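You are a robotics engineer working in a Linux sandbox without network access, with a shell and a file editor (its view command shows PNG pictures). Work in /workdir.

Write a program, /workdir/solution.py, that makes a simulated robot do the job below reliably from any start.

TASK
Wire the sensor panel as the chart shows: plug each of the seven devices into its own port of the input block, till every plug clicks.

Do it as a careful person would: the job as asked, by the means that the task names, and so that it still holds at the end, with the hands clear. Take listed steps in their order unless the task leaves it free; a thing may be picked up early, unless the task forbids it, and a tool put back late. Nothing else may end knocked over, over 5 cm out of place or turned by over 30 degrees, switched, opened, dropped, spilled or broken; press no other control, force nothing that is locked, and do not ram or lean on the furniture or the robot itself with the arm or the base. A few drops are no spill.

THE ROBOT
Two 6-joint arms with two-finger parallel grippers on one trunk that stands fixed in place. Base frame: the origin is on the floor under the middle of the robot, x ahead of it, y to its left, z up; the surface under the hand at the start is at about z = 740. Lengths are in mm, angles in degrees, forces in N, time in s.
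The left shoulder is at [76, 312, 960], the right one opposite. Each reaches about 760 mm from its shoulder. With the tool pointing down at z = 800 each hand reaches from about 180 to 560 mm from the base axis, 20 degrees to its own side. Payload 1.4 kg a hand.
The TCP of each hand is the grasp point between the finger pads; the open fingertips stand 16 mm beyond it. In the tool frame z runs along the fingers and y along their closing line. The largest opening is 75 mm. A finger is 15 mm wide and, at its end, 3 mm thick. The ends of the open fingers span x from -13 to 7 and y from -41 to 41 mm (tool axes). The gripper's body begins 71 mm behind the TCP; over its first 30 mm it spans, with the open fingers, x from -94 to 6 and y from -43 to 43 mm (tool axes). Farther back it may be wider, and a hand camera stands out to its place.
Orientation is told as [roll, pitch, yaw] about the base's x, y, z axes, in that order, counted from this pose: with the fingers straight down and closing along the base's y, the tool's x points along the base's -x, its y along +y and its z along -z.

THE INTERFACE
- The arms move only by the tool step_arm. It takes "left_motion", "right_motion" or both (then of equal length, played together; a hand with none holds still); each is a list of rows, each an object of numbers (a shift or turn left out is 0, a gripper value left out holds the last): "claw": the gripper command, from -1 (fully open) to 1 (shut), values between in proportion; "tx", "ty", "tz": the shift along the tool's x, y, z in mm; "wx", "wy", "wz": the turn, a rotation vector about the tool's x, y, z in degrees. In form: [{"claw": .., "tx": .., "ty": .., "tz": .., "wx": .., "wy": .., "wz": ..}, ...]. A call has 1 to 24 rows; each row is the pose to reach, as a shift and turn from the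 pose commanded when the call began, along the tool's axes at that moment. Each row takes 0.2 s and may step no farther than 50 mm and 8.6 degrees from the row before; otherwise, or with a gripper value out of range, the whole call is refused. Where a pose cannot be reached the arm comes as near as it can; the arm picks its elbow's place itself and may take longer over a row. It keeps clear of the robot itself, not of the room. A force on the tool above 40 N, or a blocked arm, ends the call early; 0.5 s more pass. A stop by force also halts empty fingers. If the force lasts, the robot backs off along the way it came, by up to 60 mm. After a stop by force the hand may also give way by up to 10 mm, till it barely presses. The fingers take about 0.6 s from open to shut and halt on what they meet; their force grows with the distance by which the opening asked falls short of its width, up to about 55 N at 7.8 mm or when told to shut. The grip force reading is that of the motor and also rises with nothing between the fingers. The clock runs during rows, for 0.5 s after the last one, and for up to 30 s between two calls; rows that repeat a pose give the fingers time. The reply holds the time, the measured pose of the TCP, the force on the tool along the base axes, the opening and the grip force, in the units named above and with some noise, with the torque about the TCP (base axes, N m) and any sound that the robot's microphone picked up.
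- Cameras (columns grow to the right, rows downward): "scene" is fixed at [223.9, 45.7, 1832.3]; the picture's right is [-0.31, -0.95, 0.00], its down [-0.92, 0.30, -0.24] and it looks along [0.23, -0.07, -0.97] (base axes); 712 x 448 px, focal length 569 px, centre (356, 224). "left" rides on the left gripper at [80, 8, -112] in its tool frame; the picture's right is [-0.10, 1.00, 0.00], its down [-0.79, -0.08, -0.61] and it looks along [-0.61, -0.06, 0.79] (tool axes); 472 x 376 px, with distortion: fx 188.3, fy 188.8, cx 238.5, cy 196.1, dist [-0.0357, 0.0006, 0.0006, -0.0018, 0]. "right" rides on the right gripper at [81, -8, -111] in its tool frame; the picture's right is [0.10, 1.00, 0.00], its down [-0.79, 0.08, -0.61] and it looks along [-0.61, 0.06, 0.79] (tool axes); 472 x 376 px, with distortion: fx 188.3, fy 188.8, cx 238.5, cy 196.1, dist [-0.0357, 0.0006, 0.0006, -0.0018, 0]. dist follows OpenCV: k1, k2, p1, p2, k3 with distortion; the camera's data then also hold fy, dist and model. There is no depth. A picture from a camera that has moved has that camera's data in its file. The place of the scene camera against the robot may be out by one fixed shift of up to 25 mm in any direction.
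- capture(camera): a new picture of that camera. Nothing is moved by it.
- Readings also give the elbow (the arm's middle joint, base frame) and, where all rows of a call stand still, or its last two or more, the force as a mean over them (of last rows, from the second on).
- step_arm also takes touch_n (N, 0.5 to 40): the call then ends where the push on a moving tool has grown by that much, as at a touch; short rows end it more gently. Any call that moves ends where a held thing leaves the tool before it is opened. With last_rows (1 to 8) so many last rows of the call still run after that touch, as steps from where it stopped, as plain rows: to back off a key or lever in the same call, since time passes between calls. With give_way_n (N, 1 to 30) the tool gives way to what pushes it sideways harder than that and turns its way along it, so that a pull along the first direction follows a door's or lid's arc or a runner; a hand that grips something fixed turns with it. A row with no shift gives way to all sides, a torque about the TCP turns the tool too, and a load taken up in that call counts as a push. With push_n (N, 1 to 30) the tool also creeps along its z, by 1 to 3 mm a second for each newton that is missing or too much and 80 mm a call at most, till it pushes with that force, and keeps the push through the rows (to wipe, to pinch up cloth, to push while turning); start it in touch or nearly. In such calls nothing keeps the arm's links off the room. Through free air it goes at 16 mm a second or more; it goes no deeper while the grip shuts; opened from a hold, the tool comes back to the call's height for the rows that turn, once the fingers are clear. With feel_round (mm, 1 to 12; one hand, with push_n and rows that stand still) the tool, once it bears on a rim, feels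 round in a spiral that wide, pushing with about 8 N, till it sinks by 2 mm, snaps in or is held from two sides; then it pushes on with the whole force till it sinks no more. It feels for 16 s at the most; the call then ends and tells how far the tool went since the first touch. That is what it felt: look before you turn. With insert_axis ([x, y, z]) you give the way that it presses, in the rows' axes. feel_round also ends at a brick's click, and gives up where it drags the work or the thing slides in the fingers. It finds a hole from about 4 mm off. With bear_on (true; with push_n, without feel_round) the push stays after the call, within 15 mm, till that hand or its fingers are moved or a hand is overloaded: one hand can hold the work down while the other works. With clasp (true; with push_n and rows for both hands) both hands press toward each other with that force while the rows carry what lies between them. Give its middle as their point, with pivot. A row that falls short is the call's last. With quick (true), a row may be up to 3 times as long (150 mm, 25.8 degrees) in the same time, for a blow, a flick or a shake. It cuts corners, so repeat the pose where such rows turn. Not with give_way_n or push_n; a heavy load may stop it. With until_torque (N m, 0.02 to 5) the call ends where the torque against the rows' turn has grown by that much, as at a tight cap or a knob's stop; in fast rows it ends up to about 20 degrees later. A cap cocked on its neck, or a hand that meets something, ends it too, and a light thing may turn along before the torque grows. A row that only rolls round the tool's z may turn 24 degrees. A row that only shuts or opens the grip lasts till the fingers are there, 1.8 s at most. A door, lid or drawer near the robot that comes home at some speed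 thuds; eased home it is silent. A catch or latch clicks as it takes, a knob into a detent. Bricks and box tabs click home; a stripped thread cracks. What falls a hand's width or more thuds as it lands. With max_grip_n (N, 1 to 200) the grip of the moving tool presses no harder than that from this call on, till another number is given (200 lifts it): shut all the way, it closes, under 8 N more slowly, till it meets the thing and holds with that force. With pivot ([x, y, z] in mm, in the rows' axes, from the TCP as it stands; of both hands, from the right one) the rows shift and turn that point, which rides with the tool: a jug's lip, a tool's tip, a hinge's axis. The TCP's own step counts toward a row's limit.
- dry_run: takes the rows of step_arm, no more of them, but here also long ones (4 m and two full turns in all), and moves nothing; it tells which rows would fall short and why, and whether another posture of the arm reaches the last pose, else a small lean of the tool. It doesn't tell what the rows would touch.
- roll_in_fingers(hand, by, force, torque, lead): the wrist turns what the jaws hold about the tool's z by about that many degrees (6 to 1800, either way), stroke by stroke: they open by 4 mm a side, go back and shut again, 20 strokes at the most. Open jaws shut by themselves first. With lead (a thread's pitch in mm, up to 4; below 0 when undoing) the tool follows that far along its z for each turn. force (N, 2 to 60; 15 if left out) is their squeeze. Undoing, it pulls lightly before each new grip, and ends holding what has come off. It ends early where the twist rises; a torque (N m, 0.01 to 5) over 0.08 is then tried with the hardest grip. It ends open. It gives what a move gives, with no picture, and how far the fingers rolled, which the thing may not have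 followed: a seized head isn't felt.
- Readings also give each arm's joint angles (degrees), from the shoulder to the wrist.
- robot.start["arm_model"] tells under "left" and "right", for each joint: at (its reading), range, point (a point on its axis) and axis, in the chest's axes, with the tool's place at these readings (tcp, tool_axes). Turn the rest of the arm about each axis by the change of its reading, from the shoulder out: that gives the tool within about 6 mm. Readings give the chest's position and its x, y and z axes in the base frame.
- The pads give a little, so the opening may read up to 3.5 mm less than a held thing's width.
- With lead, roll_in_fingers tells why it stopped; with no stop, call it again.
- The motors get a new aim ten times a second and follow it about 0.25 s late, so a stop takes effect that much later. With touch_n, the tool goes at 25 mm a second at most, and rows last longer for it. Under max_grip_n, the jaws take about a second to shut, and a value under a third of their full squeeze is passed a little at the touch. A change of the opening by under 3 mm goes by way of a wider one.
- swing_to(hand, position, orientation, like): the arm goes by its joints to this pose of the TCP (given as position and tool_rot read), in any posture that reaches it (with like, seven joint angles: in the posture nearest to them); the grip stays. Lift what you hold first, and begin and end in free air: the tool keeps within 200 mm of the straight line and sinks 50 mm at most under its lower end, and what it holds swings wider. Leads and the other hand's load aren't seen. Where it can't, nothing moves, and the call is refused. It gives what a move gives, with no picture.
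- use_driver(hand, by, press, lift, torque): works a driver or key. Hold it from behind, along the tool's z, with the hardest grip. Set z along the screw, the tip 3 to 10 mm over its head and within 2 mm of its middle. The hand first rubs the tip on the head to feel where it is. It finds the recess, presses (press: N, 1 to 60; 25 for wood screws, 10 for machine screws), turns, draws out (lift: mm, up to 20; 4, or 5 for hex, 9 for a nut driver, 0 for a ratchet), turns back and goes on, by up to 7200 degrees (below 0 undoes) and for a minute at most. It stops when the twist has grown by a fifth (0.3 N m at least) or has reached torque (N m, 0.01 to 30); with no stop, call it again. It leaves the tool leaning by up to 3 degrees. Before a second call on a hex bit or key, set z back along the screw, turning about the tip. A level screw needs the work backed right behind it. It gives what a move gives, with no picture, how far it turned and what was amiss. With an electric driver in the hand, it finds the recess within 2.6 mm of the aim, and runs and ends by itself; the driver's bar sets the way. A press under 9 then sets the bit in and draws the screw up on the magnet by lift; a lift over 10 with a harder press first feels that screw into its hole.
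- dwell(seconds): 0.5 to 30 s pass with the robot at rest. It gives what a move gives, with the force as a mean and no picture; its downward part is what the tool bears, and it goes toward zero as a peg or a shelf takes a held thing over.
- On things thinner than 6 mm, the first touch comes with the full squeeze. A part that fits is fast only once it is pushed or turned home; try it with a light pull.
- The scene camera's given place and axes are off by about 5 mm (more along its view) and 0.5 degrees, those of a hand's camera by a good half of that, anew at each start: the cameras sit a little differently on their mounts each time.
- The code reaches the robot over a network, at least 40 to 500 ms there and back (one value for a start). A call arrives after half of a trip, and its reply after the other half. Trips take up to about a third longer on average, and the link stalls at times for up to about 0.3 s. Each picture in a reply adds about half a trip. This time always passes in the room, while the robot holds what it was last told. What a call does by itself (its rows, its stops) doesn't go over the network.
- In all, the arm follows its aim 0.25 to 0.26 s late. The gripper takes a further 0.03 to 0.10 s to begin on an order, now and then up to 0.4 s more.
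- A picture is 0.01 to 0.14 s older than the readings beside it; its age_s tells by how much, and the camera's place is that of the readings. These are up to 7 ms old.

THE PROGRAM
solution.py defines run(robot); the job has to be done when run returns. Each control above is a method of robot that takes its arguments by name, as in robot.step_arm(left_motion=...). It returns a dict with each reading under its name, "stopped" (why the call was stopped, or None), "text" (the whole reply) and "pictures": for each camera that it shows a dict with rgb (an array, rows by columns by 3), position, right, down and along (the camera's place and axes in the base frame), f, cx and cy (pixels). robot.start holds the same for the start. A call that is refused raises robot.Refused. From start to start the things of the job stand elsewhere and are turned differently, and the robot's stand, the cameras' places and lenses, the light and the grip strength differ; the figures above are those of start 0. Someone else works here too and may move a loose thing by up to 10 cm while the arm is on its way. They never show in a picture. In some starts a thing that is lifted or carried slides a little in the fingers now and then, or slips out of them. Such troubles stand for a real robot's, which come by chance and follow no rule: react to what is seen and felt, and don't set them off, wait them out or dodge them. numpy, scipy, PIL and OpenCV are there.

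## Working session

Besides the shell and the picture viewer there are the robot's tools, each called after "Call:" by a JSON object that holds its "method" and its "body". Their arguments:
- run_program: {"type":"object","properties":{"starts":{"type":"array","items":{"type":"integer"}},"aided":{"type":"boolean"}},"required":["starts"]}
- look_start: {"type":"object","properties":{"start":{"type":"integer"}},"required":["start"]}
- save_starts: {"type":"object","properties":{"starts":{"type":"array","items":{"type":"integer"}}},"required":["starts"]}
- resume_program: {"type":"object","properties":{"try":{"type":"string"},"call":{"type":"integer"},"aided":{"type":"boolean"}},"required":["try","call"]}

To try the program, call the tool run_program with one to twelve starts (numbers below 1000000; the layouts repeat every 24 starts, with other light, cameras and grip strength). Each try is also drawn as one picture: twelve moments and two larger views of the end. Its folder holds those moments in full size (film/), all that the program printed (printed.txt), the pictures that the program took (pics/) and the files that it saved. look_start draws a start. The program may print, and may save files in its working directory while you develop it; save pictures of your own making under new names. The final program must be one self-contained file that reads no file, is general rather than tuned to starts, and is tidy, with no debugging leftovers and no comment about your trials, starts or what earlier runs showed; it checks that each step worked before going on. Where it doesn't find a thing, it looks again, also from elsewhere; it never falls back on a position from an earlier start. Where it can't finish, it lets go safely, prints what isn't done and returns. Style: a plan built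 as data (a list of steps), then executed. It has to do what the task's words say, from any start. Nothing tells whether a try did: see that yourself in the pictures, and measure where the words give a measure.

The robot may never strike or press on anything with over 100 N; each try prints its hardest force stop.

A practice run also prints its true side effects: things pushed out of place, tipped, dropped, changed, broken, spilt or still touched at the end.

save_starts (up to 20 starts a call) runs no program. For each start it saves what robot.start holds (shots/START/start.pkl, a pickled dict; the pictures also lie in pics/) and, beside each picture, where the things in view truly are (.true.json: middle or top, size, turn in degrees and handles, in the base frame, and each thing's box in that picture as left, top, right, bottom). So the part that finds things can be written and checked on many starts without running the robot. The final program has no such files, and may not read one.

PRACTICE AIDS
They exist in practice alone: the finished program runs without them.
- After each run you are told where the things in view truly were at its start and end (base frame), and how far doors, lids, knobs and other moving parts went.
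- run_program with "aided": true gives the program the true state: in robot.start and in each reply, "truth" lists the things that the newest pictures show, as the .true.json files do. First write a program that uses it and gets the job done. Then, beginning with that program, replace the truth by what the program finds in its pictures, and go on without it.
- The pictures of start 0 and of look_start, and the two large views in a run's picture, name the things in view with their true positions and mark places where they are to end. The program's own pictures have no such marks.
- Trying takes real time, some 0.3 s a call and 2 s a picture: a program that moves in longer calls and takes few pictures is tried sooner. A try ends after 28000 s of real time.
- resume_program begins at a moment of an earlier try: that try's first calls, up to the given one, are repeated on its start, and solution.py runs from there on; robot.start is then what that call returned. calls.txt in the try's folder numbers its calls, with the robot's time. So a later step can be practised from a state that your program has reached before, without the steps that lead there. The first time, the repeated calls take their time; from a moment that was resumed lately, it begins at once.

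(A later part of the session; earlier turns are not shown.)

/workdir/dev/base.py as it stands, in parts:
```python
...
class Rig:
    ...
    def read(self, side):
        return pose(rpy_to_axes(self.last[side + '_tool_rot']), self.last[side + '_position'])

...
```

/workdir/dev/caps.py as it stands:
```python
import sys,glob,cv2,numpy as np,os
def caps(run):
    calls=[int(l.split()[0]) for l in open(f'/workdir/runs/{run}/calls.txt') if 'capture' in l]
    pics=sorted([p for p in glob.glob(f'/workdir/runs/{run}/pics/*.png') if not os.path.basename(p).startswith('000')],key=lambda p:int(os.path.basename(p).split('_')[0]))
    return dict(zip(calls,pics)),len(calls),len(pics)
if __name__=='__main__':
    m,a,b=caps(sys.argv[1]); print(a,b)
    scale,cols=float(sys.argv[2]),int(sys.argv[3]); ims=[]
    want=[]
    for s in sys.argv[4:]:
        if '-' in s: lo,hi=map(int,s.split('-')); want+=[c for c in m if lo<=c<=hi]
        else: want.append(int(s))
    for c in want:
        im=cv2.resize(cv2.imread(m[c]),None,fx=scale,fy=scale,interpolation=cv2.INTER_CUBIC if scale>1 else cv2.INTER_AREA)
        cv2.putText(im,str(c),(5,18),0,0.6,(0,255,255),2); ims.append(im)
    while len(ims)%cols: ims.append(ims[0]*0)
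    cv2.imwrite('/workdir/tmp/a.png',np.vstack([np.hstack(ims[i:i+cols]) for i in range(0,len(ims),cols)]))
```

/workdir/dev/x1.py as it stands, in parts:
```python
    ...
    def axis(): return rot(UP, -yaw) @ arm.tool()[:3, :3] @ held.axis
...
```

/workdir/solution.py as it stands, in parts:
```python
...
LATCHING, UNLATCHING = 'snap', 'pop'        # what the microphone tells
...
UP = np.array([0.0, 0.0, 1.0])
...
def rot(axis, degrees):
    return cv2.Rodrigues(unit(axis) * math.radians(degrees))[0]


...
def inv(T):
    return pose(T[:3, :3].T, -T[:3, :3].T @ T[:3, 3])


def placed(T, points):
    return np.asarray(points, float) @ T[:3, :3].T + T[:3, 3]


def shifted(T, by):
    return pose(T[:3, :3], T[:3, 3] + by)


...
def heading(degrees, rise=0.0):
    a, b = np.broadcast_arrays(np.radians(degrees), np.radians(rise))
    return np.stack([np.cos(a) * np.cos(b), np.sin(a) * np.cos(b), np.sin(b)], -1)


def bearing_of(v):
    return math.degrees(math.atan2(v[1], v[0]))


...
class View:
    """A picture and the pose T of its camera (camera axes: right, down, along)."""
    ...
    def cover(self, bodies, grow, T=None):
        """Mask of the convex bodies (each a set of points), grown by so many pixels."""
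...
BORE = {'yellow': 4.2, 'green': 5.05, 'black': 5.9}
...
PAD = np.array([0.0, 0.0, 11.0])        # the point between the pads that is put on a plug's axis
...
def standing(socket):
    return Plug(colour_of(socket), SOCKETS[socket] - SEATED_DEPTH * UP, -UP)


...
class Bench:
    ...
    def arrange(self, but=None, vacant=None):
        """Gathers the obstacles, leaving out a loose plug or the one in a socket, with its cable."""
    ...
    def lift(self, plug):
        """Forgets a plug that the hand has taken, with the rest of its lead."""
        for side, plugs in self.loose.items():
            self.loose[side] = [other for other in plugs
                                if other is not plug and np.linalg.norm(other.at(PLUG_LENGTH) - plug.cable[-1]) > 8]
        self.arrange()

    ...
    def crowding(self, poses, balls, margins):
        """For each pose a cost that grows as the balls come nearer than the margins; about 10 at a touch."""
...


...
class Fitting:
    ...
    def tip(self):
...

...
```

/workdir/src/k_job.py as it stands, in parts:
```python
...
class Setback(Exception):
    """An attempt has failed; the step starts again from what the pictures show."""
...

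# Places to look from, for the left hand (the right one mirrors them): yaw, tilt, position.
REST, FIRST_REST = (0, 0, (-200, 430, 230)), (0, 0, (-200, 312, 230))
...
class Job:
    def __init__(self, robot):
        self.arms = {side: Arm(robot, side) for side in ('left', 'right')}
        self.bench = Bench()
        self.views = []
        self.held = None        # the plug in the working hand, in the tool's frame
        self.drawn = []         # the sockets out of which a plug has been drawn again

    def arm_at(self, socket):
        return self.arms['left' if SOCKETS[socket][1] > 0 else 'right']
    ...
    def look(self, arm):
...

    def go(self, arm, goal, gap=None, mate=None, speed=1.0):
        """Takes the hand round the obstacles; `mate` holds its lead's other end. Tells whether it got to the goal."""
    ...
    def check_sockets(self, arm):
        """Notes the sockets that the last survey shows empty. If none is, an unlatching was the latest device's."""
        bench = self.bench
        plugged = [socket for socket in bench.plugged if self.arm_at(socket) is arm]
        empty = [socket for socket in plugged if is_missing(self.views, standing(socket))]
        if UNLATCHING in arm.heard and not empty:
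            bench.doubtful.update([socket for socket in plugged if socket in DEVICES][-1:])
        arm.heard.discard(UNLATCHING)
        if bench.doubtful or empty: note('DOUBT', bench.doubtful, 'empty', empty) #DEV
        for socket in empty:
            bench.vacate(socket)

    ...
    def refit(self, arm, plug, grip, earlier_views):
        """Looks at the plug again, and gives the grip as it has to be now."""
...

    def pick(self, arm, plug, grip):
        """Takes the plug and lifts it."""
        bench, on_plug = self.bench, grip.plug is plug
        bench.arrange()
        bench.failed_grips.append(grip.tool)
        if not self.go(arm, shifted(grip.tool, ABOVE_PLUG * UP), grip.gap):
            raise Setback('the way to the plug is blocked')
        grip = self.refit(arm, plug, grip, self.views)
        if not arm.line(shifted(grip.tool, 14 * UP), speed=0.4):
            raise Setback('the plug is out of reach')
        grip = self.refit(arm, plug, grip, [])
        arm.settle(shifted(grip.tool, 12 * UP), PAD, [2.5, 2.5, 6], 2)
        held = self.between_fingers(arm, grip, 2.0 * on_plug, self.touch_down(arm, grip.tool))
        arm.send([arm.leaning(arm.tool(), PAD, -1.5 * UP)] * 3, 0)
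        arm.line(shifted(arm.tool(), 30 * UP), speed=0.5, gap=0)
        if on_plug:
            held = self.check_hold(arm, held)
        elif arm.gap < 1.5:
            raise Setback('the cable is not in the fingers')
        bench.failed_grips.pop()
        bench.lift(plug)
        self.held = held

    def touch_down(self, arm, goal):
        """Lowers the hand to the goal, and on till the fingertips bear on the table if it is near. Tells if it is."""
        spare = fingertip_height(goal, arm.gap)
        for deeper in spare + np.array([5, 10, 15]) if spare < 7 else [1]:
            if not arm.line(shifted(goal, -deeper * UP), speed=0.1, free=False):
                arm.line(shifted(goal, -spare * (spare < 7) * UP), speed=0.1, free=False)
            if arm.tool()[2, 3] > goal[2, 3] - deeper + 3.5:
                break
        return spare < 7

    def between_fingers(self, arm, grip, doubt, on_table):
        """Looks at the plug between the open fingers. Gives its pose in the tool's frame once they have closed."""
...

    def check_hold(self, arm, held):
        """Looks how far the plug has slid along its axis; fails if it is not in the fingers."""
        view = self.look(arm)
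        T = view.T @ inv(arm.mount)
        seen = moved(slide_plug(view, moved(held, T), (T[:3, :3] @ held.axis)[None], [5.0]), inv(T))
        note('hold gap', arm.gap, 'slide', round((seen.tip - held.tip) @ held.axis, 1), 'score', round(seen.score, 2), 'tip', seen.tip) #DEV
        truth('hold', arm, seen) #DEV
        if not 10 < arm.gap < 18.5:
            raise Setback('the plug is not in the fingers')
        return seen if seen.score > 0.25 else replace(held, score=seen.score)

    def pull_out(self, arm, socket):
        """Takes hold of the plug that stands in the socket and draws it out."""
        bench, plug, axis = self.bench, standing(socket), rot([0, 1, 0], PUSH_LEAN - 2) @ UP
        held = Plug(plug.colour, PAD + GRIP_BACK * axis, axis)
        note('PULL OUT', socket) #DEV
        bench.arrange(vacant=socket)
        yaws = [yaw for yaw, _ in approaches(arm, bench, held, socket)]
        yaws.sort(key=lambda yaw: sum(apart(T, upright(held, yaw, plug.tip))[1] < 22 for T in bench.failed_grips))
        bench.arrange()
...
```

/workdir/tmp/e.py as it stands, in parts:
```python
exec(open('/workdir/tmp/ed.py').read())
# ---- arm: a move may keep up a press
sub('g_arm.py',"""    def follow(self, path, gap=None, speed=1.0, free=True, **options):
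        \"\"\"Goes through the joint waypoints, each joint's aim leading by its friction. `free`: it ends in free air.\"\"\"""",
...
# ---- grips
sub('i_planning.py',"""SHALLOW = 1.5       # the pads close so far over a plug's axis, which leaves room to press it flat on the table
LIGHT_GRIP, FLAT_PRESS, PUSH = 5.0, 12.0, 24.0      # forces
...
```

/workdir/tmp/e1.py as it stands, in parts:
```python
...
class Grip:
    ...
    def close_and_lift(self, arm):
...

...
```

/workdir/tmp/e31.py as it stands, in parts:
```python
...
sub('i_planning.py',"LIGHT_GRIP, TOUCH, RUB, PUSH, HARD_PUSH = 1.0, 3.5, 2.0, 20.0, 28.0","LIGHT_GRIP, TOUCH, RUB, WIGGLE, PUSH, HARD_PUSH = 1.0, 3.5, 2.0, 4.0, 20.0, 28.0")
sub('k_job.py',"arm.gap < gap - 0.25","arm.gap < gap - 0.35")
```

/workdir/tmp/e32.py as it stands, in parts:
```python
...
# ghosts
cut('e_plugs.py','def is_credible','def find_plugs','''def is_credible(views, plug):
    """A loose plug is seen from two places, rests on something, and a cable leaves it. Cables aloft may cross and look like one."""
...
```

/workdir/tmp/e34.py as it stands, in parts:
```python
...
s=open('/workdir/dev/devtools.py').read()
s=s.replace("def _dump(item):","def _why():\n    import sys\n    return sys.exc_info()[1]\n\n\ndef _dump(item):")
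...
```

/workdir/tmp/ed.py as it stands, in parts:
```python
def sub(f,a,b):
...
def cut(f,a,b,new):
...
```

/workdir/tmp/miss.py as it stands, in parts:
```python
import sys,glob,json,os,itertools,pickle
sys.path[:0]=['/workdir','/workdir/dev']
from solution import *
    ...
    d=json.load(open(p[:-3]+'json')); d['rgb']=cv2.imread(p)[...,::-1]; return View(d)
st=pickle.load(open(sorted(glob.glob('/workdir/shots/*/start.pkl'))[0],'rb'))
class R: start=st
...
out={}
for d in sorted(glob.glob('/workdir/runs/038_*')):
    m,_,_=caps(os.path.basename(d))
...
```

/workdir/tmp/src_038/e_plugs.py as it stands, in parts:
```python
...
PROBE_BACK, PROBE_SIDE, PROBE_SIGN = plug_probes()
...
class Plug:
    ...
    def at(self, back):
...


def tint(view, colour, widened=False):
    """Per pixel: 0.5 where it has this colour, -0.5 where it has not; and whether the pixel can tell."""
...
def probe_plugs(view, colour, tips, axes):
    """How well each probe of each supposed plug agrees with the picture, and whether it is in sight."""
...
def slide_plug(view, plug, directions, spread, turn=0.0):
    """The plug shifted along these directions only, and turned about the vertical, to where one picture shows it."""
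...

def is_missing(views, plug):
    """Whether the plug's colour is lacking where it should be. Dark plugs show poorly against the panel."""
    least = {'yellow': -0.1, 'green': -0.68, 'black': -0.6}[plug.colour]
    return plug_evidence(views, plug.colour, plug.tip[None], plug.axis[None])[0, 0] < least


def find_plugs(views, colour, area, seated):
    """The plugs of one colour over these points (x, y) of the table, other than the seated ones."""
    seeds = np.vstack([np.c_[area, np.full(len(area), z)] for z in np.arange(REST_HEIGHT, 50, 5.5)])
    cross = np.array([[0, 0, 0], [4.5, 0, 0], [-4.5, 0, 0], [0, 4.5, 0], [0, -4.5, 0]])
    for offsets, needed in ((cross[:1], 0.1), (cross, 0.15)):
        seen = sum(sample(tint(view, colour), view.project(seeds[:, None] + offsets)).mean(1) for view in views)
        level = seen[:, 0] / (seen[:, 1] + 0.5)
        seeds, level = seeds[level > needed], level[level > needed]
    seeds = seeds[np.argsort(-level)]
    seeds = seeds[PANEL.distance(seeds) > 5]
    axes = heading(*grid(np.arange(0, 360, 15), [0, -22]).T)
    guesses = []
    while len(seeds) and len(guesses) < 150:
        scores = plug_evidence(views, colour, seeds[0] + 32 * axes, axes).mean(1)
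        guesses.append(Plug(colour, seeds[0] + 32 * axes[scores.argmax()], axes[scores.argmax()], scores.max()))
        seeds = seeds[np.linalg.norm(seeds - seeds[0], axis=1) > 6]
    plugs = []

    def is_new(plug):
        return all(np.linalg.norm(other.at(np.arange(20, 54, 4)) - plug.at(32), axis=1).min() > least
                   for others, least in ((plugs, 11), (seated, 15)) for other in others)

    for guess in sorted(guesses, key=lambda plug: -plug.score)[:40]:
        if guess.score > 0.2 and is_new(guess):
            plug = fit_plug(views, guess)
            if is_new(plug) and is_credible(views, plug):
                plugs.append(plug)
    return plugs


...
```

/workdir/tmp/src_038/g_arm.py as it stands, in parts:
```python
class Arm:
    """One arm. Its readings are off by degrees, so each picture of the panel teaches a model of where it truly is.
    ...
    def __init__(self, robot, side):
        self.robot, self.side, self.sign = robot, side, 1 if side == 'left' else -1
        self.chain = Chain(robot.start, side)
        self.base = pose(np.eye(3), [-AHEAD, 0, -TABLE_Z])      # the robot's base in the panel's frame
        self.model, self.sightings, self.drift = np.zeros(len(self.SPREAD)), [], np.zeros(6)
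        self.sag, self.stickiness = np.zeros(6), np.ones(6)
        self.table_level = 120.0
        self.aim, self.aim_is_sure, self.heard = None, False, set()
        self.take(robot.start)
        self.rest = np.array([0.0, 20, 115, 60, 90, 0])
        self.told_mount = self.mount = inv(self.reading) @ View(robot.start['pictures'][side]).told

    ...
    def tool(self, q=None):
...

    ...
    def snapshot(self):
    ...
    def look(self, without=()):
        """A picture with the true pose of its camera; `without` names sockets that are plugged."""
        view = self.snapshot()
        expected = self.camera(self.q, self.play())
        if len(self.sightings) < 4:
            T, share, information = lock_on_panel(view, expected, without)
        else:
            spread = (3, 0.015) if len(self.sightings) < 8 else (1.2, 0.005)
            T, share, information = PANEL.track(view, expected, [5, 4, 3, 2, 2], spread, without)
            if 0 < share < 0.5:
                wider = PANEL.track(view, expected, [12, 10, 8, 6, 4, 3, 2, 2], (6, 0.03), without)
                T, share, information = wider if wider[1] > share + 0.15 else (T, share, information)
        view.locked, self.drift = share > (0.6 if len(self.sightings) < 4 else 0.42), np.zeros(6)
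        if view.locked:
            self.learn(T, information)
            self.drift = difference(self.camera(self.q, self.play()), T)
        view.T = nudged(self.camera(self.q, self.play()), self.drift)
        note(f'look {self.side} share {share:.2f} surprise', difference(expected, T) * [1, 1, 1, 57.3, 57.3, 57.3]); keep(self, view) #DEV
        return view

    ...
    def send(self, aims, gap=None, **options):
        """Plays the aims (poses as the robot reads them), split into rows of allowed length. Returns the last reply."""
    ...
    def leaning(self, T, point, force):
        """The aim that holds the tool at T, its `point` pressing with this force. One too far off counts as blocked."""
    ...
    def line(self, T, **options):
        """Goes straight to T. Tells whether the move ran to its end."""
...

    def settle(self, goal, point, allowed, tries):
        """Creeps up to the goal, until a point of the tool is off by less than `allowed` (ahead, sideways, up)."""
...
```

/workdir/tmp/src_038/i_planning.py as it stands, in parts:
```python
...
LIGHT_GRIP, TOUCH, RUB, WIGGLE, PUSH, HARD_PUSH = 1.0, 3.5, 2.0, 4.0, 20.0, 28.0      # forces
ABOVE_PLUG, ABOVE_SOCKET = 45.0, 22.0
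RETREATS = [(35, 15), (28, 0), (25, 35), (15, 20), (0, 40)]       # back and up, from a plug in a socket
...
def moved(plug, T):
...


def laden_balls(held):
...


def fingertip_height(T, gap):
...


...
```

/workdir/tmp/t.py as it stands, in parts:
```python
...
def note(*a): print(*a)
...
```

```bash
cd /workdir && cat > /tmp/e3.py <<'EOF'
exec(open('/workdir/tmp/ed.py').read())
cut('e_plugs.py','def is_missing','def find_plugs','''def presence(views, plug):
    """Above 1 if the plug's colour shows where it should. Dark plugs show poorly, and yellow leads may hide them."""
    def share(colour):
        probes = np.sum([probe_plugs(view, colour, plug.tip[None], plug.axis[None]) for view in views], 0)
        agrees, known = probes[:, 0] @ (PROBE_SIGN > 0)
        return (agrees + known + 1) / (2 * known + 1)
    return share(plug.colour) / (0.44 if plug.colour == 'yellow' else 0.15 * (1.01 - share('yellow')))


''')
sub('k_job.py','''        empty = [socket for socket in plugged if is_missing(self.views, standing(socket))]
''','''        self.alarmed |= UNLATCHING in arm.heard
        empty = [socket for socket in plugged
                 if presence(self.views, standing(socket)) < (1 if self.alarmed or socket in bench.doubtful else 0.5)]
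        note('presence', {socket: round(presence(self.views, standing(socket)), 1) for socket in plugged}) #DEV
''')
sub('k_job.py','''has been drawn again
''','''has been drawn again
        self.alarmed = False    # whether a plug has been heard to unlatch
''')
sub('g_arm.py','''        self.table_level = 120.0
''','''        self.view, self.table_level = None, 120.0
''')
sub('g_arm.py','''        view = self.snapshot()
        expected''','''        view = self.view = self.snapshot()
        expected''')
sub('i_planning.py','''ABOVE_PLUG, ABOVE_SOCKET''','''CLEARANCES = [0.0, 4.5, 6.0]        # of the closing fingertips over the table; the higher ones let a cable pass
ABOVE_PLUG, ABOVE_SOCKET''')
cut('k_job.py','    def pick(self','    def touch_down','''    def pick(self, arm, plug, grip):
        """Takes the plug and lifts it. If a cable comes with it, sets both back and takes the plug higher up."""
        bench, on_plug = self.bench, grip.plug is plug
        bench.arrange()
        bench.failed_grips.append(grip.tool)
        if not self.go(arm, shifted(grip.tool, ABOVE_PLUG * UP), grip.gap):
            raise Setback('the way to the plug is blocked')
        grip = self.refit(arm, plug, grip, self.views)
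        for clearance in CLEARANCES:
            if not arm.line(shifted(grip.tool, 14 * UP), speed=0.4):
                raise Setback('the plug is out of reach')
            grip = self.refit(arm, plug, grip, [])
            arm.settle(shifted(grip.tool, 12 * UP), PAD, [2.5, 2.5, 6], 2)
            held = self.between_fingers(arm, grip, 2.0 * on_plug, self.touch_down(arm, grip.tool))
            held = self.close_and_lift(arm, held, clearance)
            held = self.check_hold(arm, held) if on_plug else held
            if not on_plug or clearance == CLEARANCES[-1] or not self.has_caught_cable(arm, held):
                break
            arm.line(shifted(grip.tool, clearance * UP), speed=0.3, free=False)
            arm.grip(grip.gap)
        if arm.gap < 1.5:
            raise Setback('the cable is not in the fingers')
        bench.failed_grips.pop()
        bench.lift(plug)
        self.held = held

''')
sub('k_job.py','''    def check_hold(self''','''    def close_and_lift(self, arm, held, clearance):
        """Shuts the fingers so far above where they are, and lifts. Gives the plug's pose in the tool's frame."""
        low = arm.tool()
        if clearance:
            arm.line(shifted(low, clearance * UP), speed=0.1)
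            self.look(arm)
            arm.settle(shifted(low, clearance * UP), PAD, [2.5, 2.5, 1], 2)
            held = replace(held, tip=placed(inv(arm.tool()) @ low, held.tip) * [1, 0, 1])
            note('risen', placed(arm.tool(), PAD) - placed(low, PAD), 'tips', fingertip_height(arm.tool(), arm.gap).round(1)) #DEV
            arm.grip(0)
        else:
            arm.send([arm.leaning(low, PAD, -1.5 * UP)] * 3, 0)
        arm.line(shifted(arm.tool(), 30 * UP), speed=0.5, gap=0)
        return held

    def check_hold(self''')
sub('k_job.py','''    def pull_out(self''','''    def has_caught_cable(self, arm, held):
        """A cable that shows beside the plug's nose, and stays there whichever way the hand moves, is held too."""
        T, round_nose = arm.tool(), np.vstack([held.at([-10, 7]) + [0, side, 0] for side in (-18, 18)])
        stays = arm.view.cover([round_nose], 0, arm.mount) & (tint(arm.view, 'yellow')[..., 0] > 0.1)
        for way in heading(bearing_of(T[:3, 1]) + np.array([0, 90])):
            if stays.sum() > 20:
                note('beside nose', stays.sum()) #DEV
                places = [shifted(T, 10 * UP + step * way) for step in (-16, 16)]
                arm.line(places[self.bench.crowding(places, laden_balls(held), [14, 12, 16]).argmin()], speed=0.3)
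                stays &= tint(self.look(arm), 'yellow', widened=True)[..., 0] > 0.1
        if stays.sum(): note('CAUGHT' if stays.sum() > 20 else 'beside nose at last', stays.sum()) #DEV
        return stays.sum() > 20

    def pull_out(self''')
EOF
python3 /tmp/e3.py && python3 build.py final && cat > tmp/nose.py <<'EOF'
import sys,glob,json,os,itertools,pickle
sys.path[:0]=['/workdir','/workdir/dev']
from solution import *
from caps import caps
def load(p):
    d=json.load(open(p[:-3]+'json')); d['rgb']=cv2.imread(p)[...,::-1]; return View(d)
st=pickle.load(open(sorted(glob.glob('/workdir/shots/*/start.pkl'))[0],'rb'))
class R: start=st
mount={s:Arm(R,s).mount for s in ('left','right')}
ims=[];n=0
for d in sorted(glob.glob('/workdir/runs/038_*')):
    m,_,_=caps(os.path.basename(d))
    P={c:np.array(json.load(open(p[:-3]+'json'))['position']) for c,p in m.items()}
    for c in m:
        if c-3 in m and c-1 not in m and c-2 not in m and np.linalg.norm(P[c]-P[c-3]-[0,0,30])<9:
            v=load(m[c]); side='left' if 'left' in m[c] else 'right'; v.table_level=v.table_level or 120
            T=v.T@inv(mount[side]); ax=rot([0,1,0],65)@UP
            h=max([moved(slide_plug(v,moved(Plug(col,PAD+34*ax,ax),T),np.array([T[:3,:3]@ax,T[:3,1]]),[5.0,2]),inv(T)) for col in BORE],key=lambda p:p.score)
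            z=v.cover([np.vstack([h.at([-10,7])+[0,s,0] for s in (-18,18)])],0,mount[side]); s=z&(tint(v,'yellow')[...,0]>0.1); n+=1
            if s.sum()>3:
                im=cv2.imread(m[c]); e=z&~cv2.erode(z.astype(np.uint8),np.ones((3,3))).astype(bool); im[e]=(0,0,255)
                im=cv2.resize(im[70:230,170:310],None,fx=2,fy=2); cv2.putText(im,f'{d[-3:]} {c} n={s.sum()}',(3,16),0,0.55,(0,255,255),2); ims.append(im)
print(n,len(ims))
while len(ims)%6: ims.append(ims[0]*0)
cv2.imwrite('/workdir/tmp/a.png',np.vstack([np.hstack(ims[i:i+6]) for i in range(0,len(ims),6)]))
EOF
python3 tmp/nose.py; sed -i "s/row.append(f'{s} {e:.2f}'.*/row.append(f'{s} {presence(views,p):.2f}')/" tmp/miss.py; python3 tmp/miss.py | sort -k2,3 | sed 's/\[.*\]//' | awk 'NR%2==1 || /85|88|92/'
```

```text
2009 lines
257 69
100 empty left  NETWORK 0.09 | BIN A 0.04 | BIN B 0.05 | BIN C 0.04 | NET 0.07 | 1 0.02 | 3 0.02 | 5 0.02
t84 empty left  NETWORK 0.23 | BIN A 0.06 | BIN B 0.08 | BIN C 0.06 | NET 0.13 | 1 0.09 | 3 0.10 | 5 0.08
t85 empty left  NETWORK 0.09 | BIN A 0.05 | BIN B 0.06 | BIN C 0.05 | NET 0.07 | 1 0.06 | 3 0.08 | 5 0.06
t87 empty left  NETWORK 0.26 | BIN A 0.06 | BIN B 0.06 | BIN C 0.04 | NET 0.16 | 1 0.03 | 3 0.04 | 5 0.03
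t88 empty left  NETWORK 0.20 | BIN A 0.08 | BIN B 0.09 | BIN C 0.06 | NET 0.17 | 1 0.11 | 3 0.12 | 5 0.09
t89 empty left  NETWORK 0.19 | BIN A 0.07 | BIN B 0.09 | BIN C 0.06 | NET 0.18 | 1 0.09 | 3 0.09 | 5 0.07
t92 empty left  NETWORK 0.32 | BIN A 0.11 | BIN B 0.13 | BIN C 0.10 | NET 0.23 | 1 0.15 | 3 0.17 | 5 0.15
t94 empty left  NETWORK 0.09 | BIN A 0.04 | BIN B 0.04 | BIN C 0.04 | NET 0.07 | 1 0.01 | 3 0.02 | 5 0.02
t83 empty right  SUPPLY 0.05 | NEST 0.04 | VACUUM 0.05 | 24 V 0.05 | 2 0.02 | 6 0.04
t85 empty right  SUPPLY 0.07 | NEST 0.05 | VACUUM 0.05 | 24 V 0.07 | 2 0.02 | 6 0.05
t88 empty right  SUPPLY 0.06 | NEST 0.03 | VACUUM 0.04 | 24 V 0.06 | 2 0.01 | 6 0.02
t91 empty right  SUPPLY 0.07 | NEST 0.04 | VACUUM 0.05 | 24 V 0.09 | 2 0.02 | 6 0.04
t92 empty right  SUPPLY 0.07 | NEST 0.15 | VACUUM 0.16 | 24 V 0.06 | 2 0.17 | 6 0.19
t93 empty right  SUPPLY 0.10 | NEST 0.05 | VACUUM 0.05 | 24 V 0.05 | 2 0.04 | 6 0.05
100 full left  NETWORK 4.58 | BIN A 2.04 | BIN B 2.09 | BIN C 1.82 | NET 2.29 | 1 1.79 | 3 1.68 | 5 1.62
t83 full left  NETWORK 4.42 | BIN A 1.97 | BIN B 1.90 | BIN C 1.93 | NET 4.19 | 1 1.61 | 3 1.92 | 5 1.98
t84 full left  NETWORK 5.49 | BIN A 2.09 | BIN B 1.97 | BIN C 1.99 | NET 3.85 | 1 1.83 | 3 1.94 | 5 2.07
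t85 full left  NETWORK 5.26 | BIN A 2.09 | BIN B 2.10 | BIN C 1.98 | NET 4.31 | 1 1.98 | 3 2.12 | 5 1.89
t87 full left  NETWORK 5.75 | BIN A 2.09 | BIN B 2.06 | BIN C 2.01 | NET 4.50 | 1 2.07 | 3 1.94 | 5 1.91
t88 full left  NETWORK 3.58 | BIN A 1.47 | BIN B 1.24 | BIN C 1.33 | NET 1.80 | 1 1.80 | 3 1.84 | 5 1.98
t89 full left  NETWORK 4.27 | BIN A 2.04 | BIN B 2.04 | BIN C 2.03 | NET 4.56 | 1 1.94 | 3 1.85 | 5 1.99
t92 full left  NETWORK 4.50 | BIN A 1.98 | BIN B 2.11 | BIN C 2.04 | NET 4.90 | 1 2.03 | 3 1.97 | 5 1.92
t94 full left  NETWORK 5.11 | BIN A 2.13 | BIN B 2.11 | BIN C 1.95 | NET 4.84 | 1 1.99 | 3 2.01 | 5 1.92
t83 full right  SUPPLY 5.64 | NEST 2.06 | VACUUM 2.07 | 24 V 4.69 | 2 1.99 | 6 1.89
t85 full right  SUPPLY 4.72 | NEST 1.99 | VACUUM 1.87 | 24 V 2.44 | 2 1.85 | 6 1.55
t88 full right  SUPPLY 5.58 | NEST 2.03 | VACUUM 1.89 | 24 V 5.11 | 2 1.98 | 6 1.90
t91 full right  SUPPLY 6.07 | NEST 2.12 | VACUUM 2.10 | 24 V 5.31 | 2 2.04 | 6 2.04
t92 full right  SUPPLY 5.61 | NEST 2.17 | VACUUM 2.17 | 24 V 5.00 | 2 2.11 | 6 2.08
t93 full right  SUPPLY 5.23 | NEST 2.01 | VACUUM 1.99 | 24 V 4.44 | 2 1.96 | 6 1.69
```

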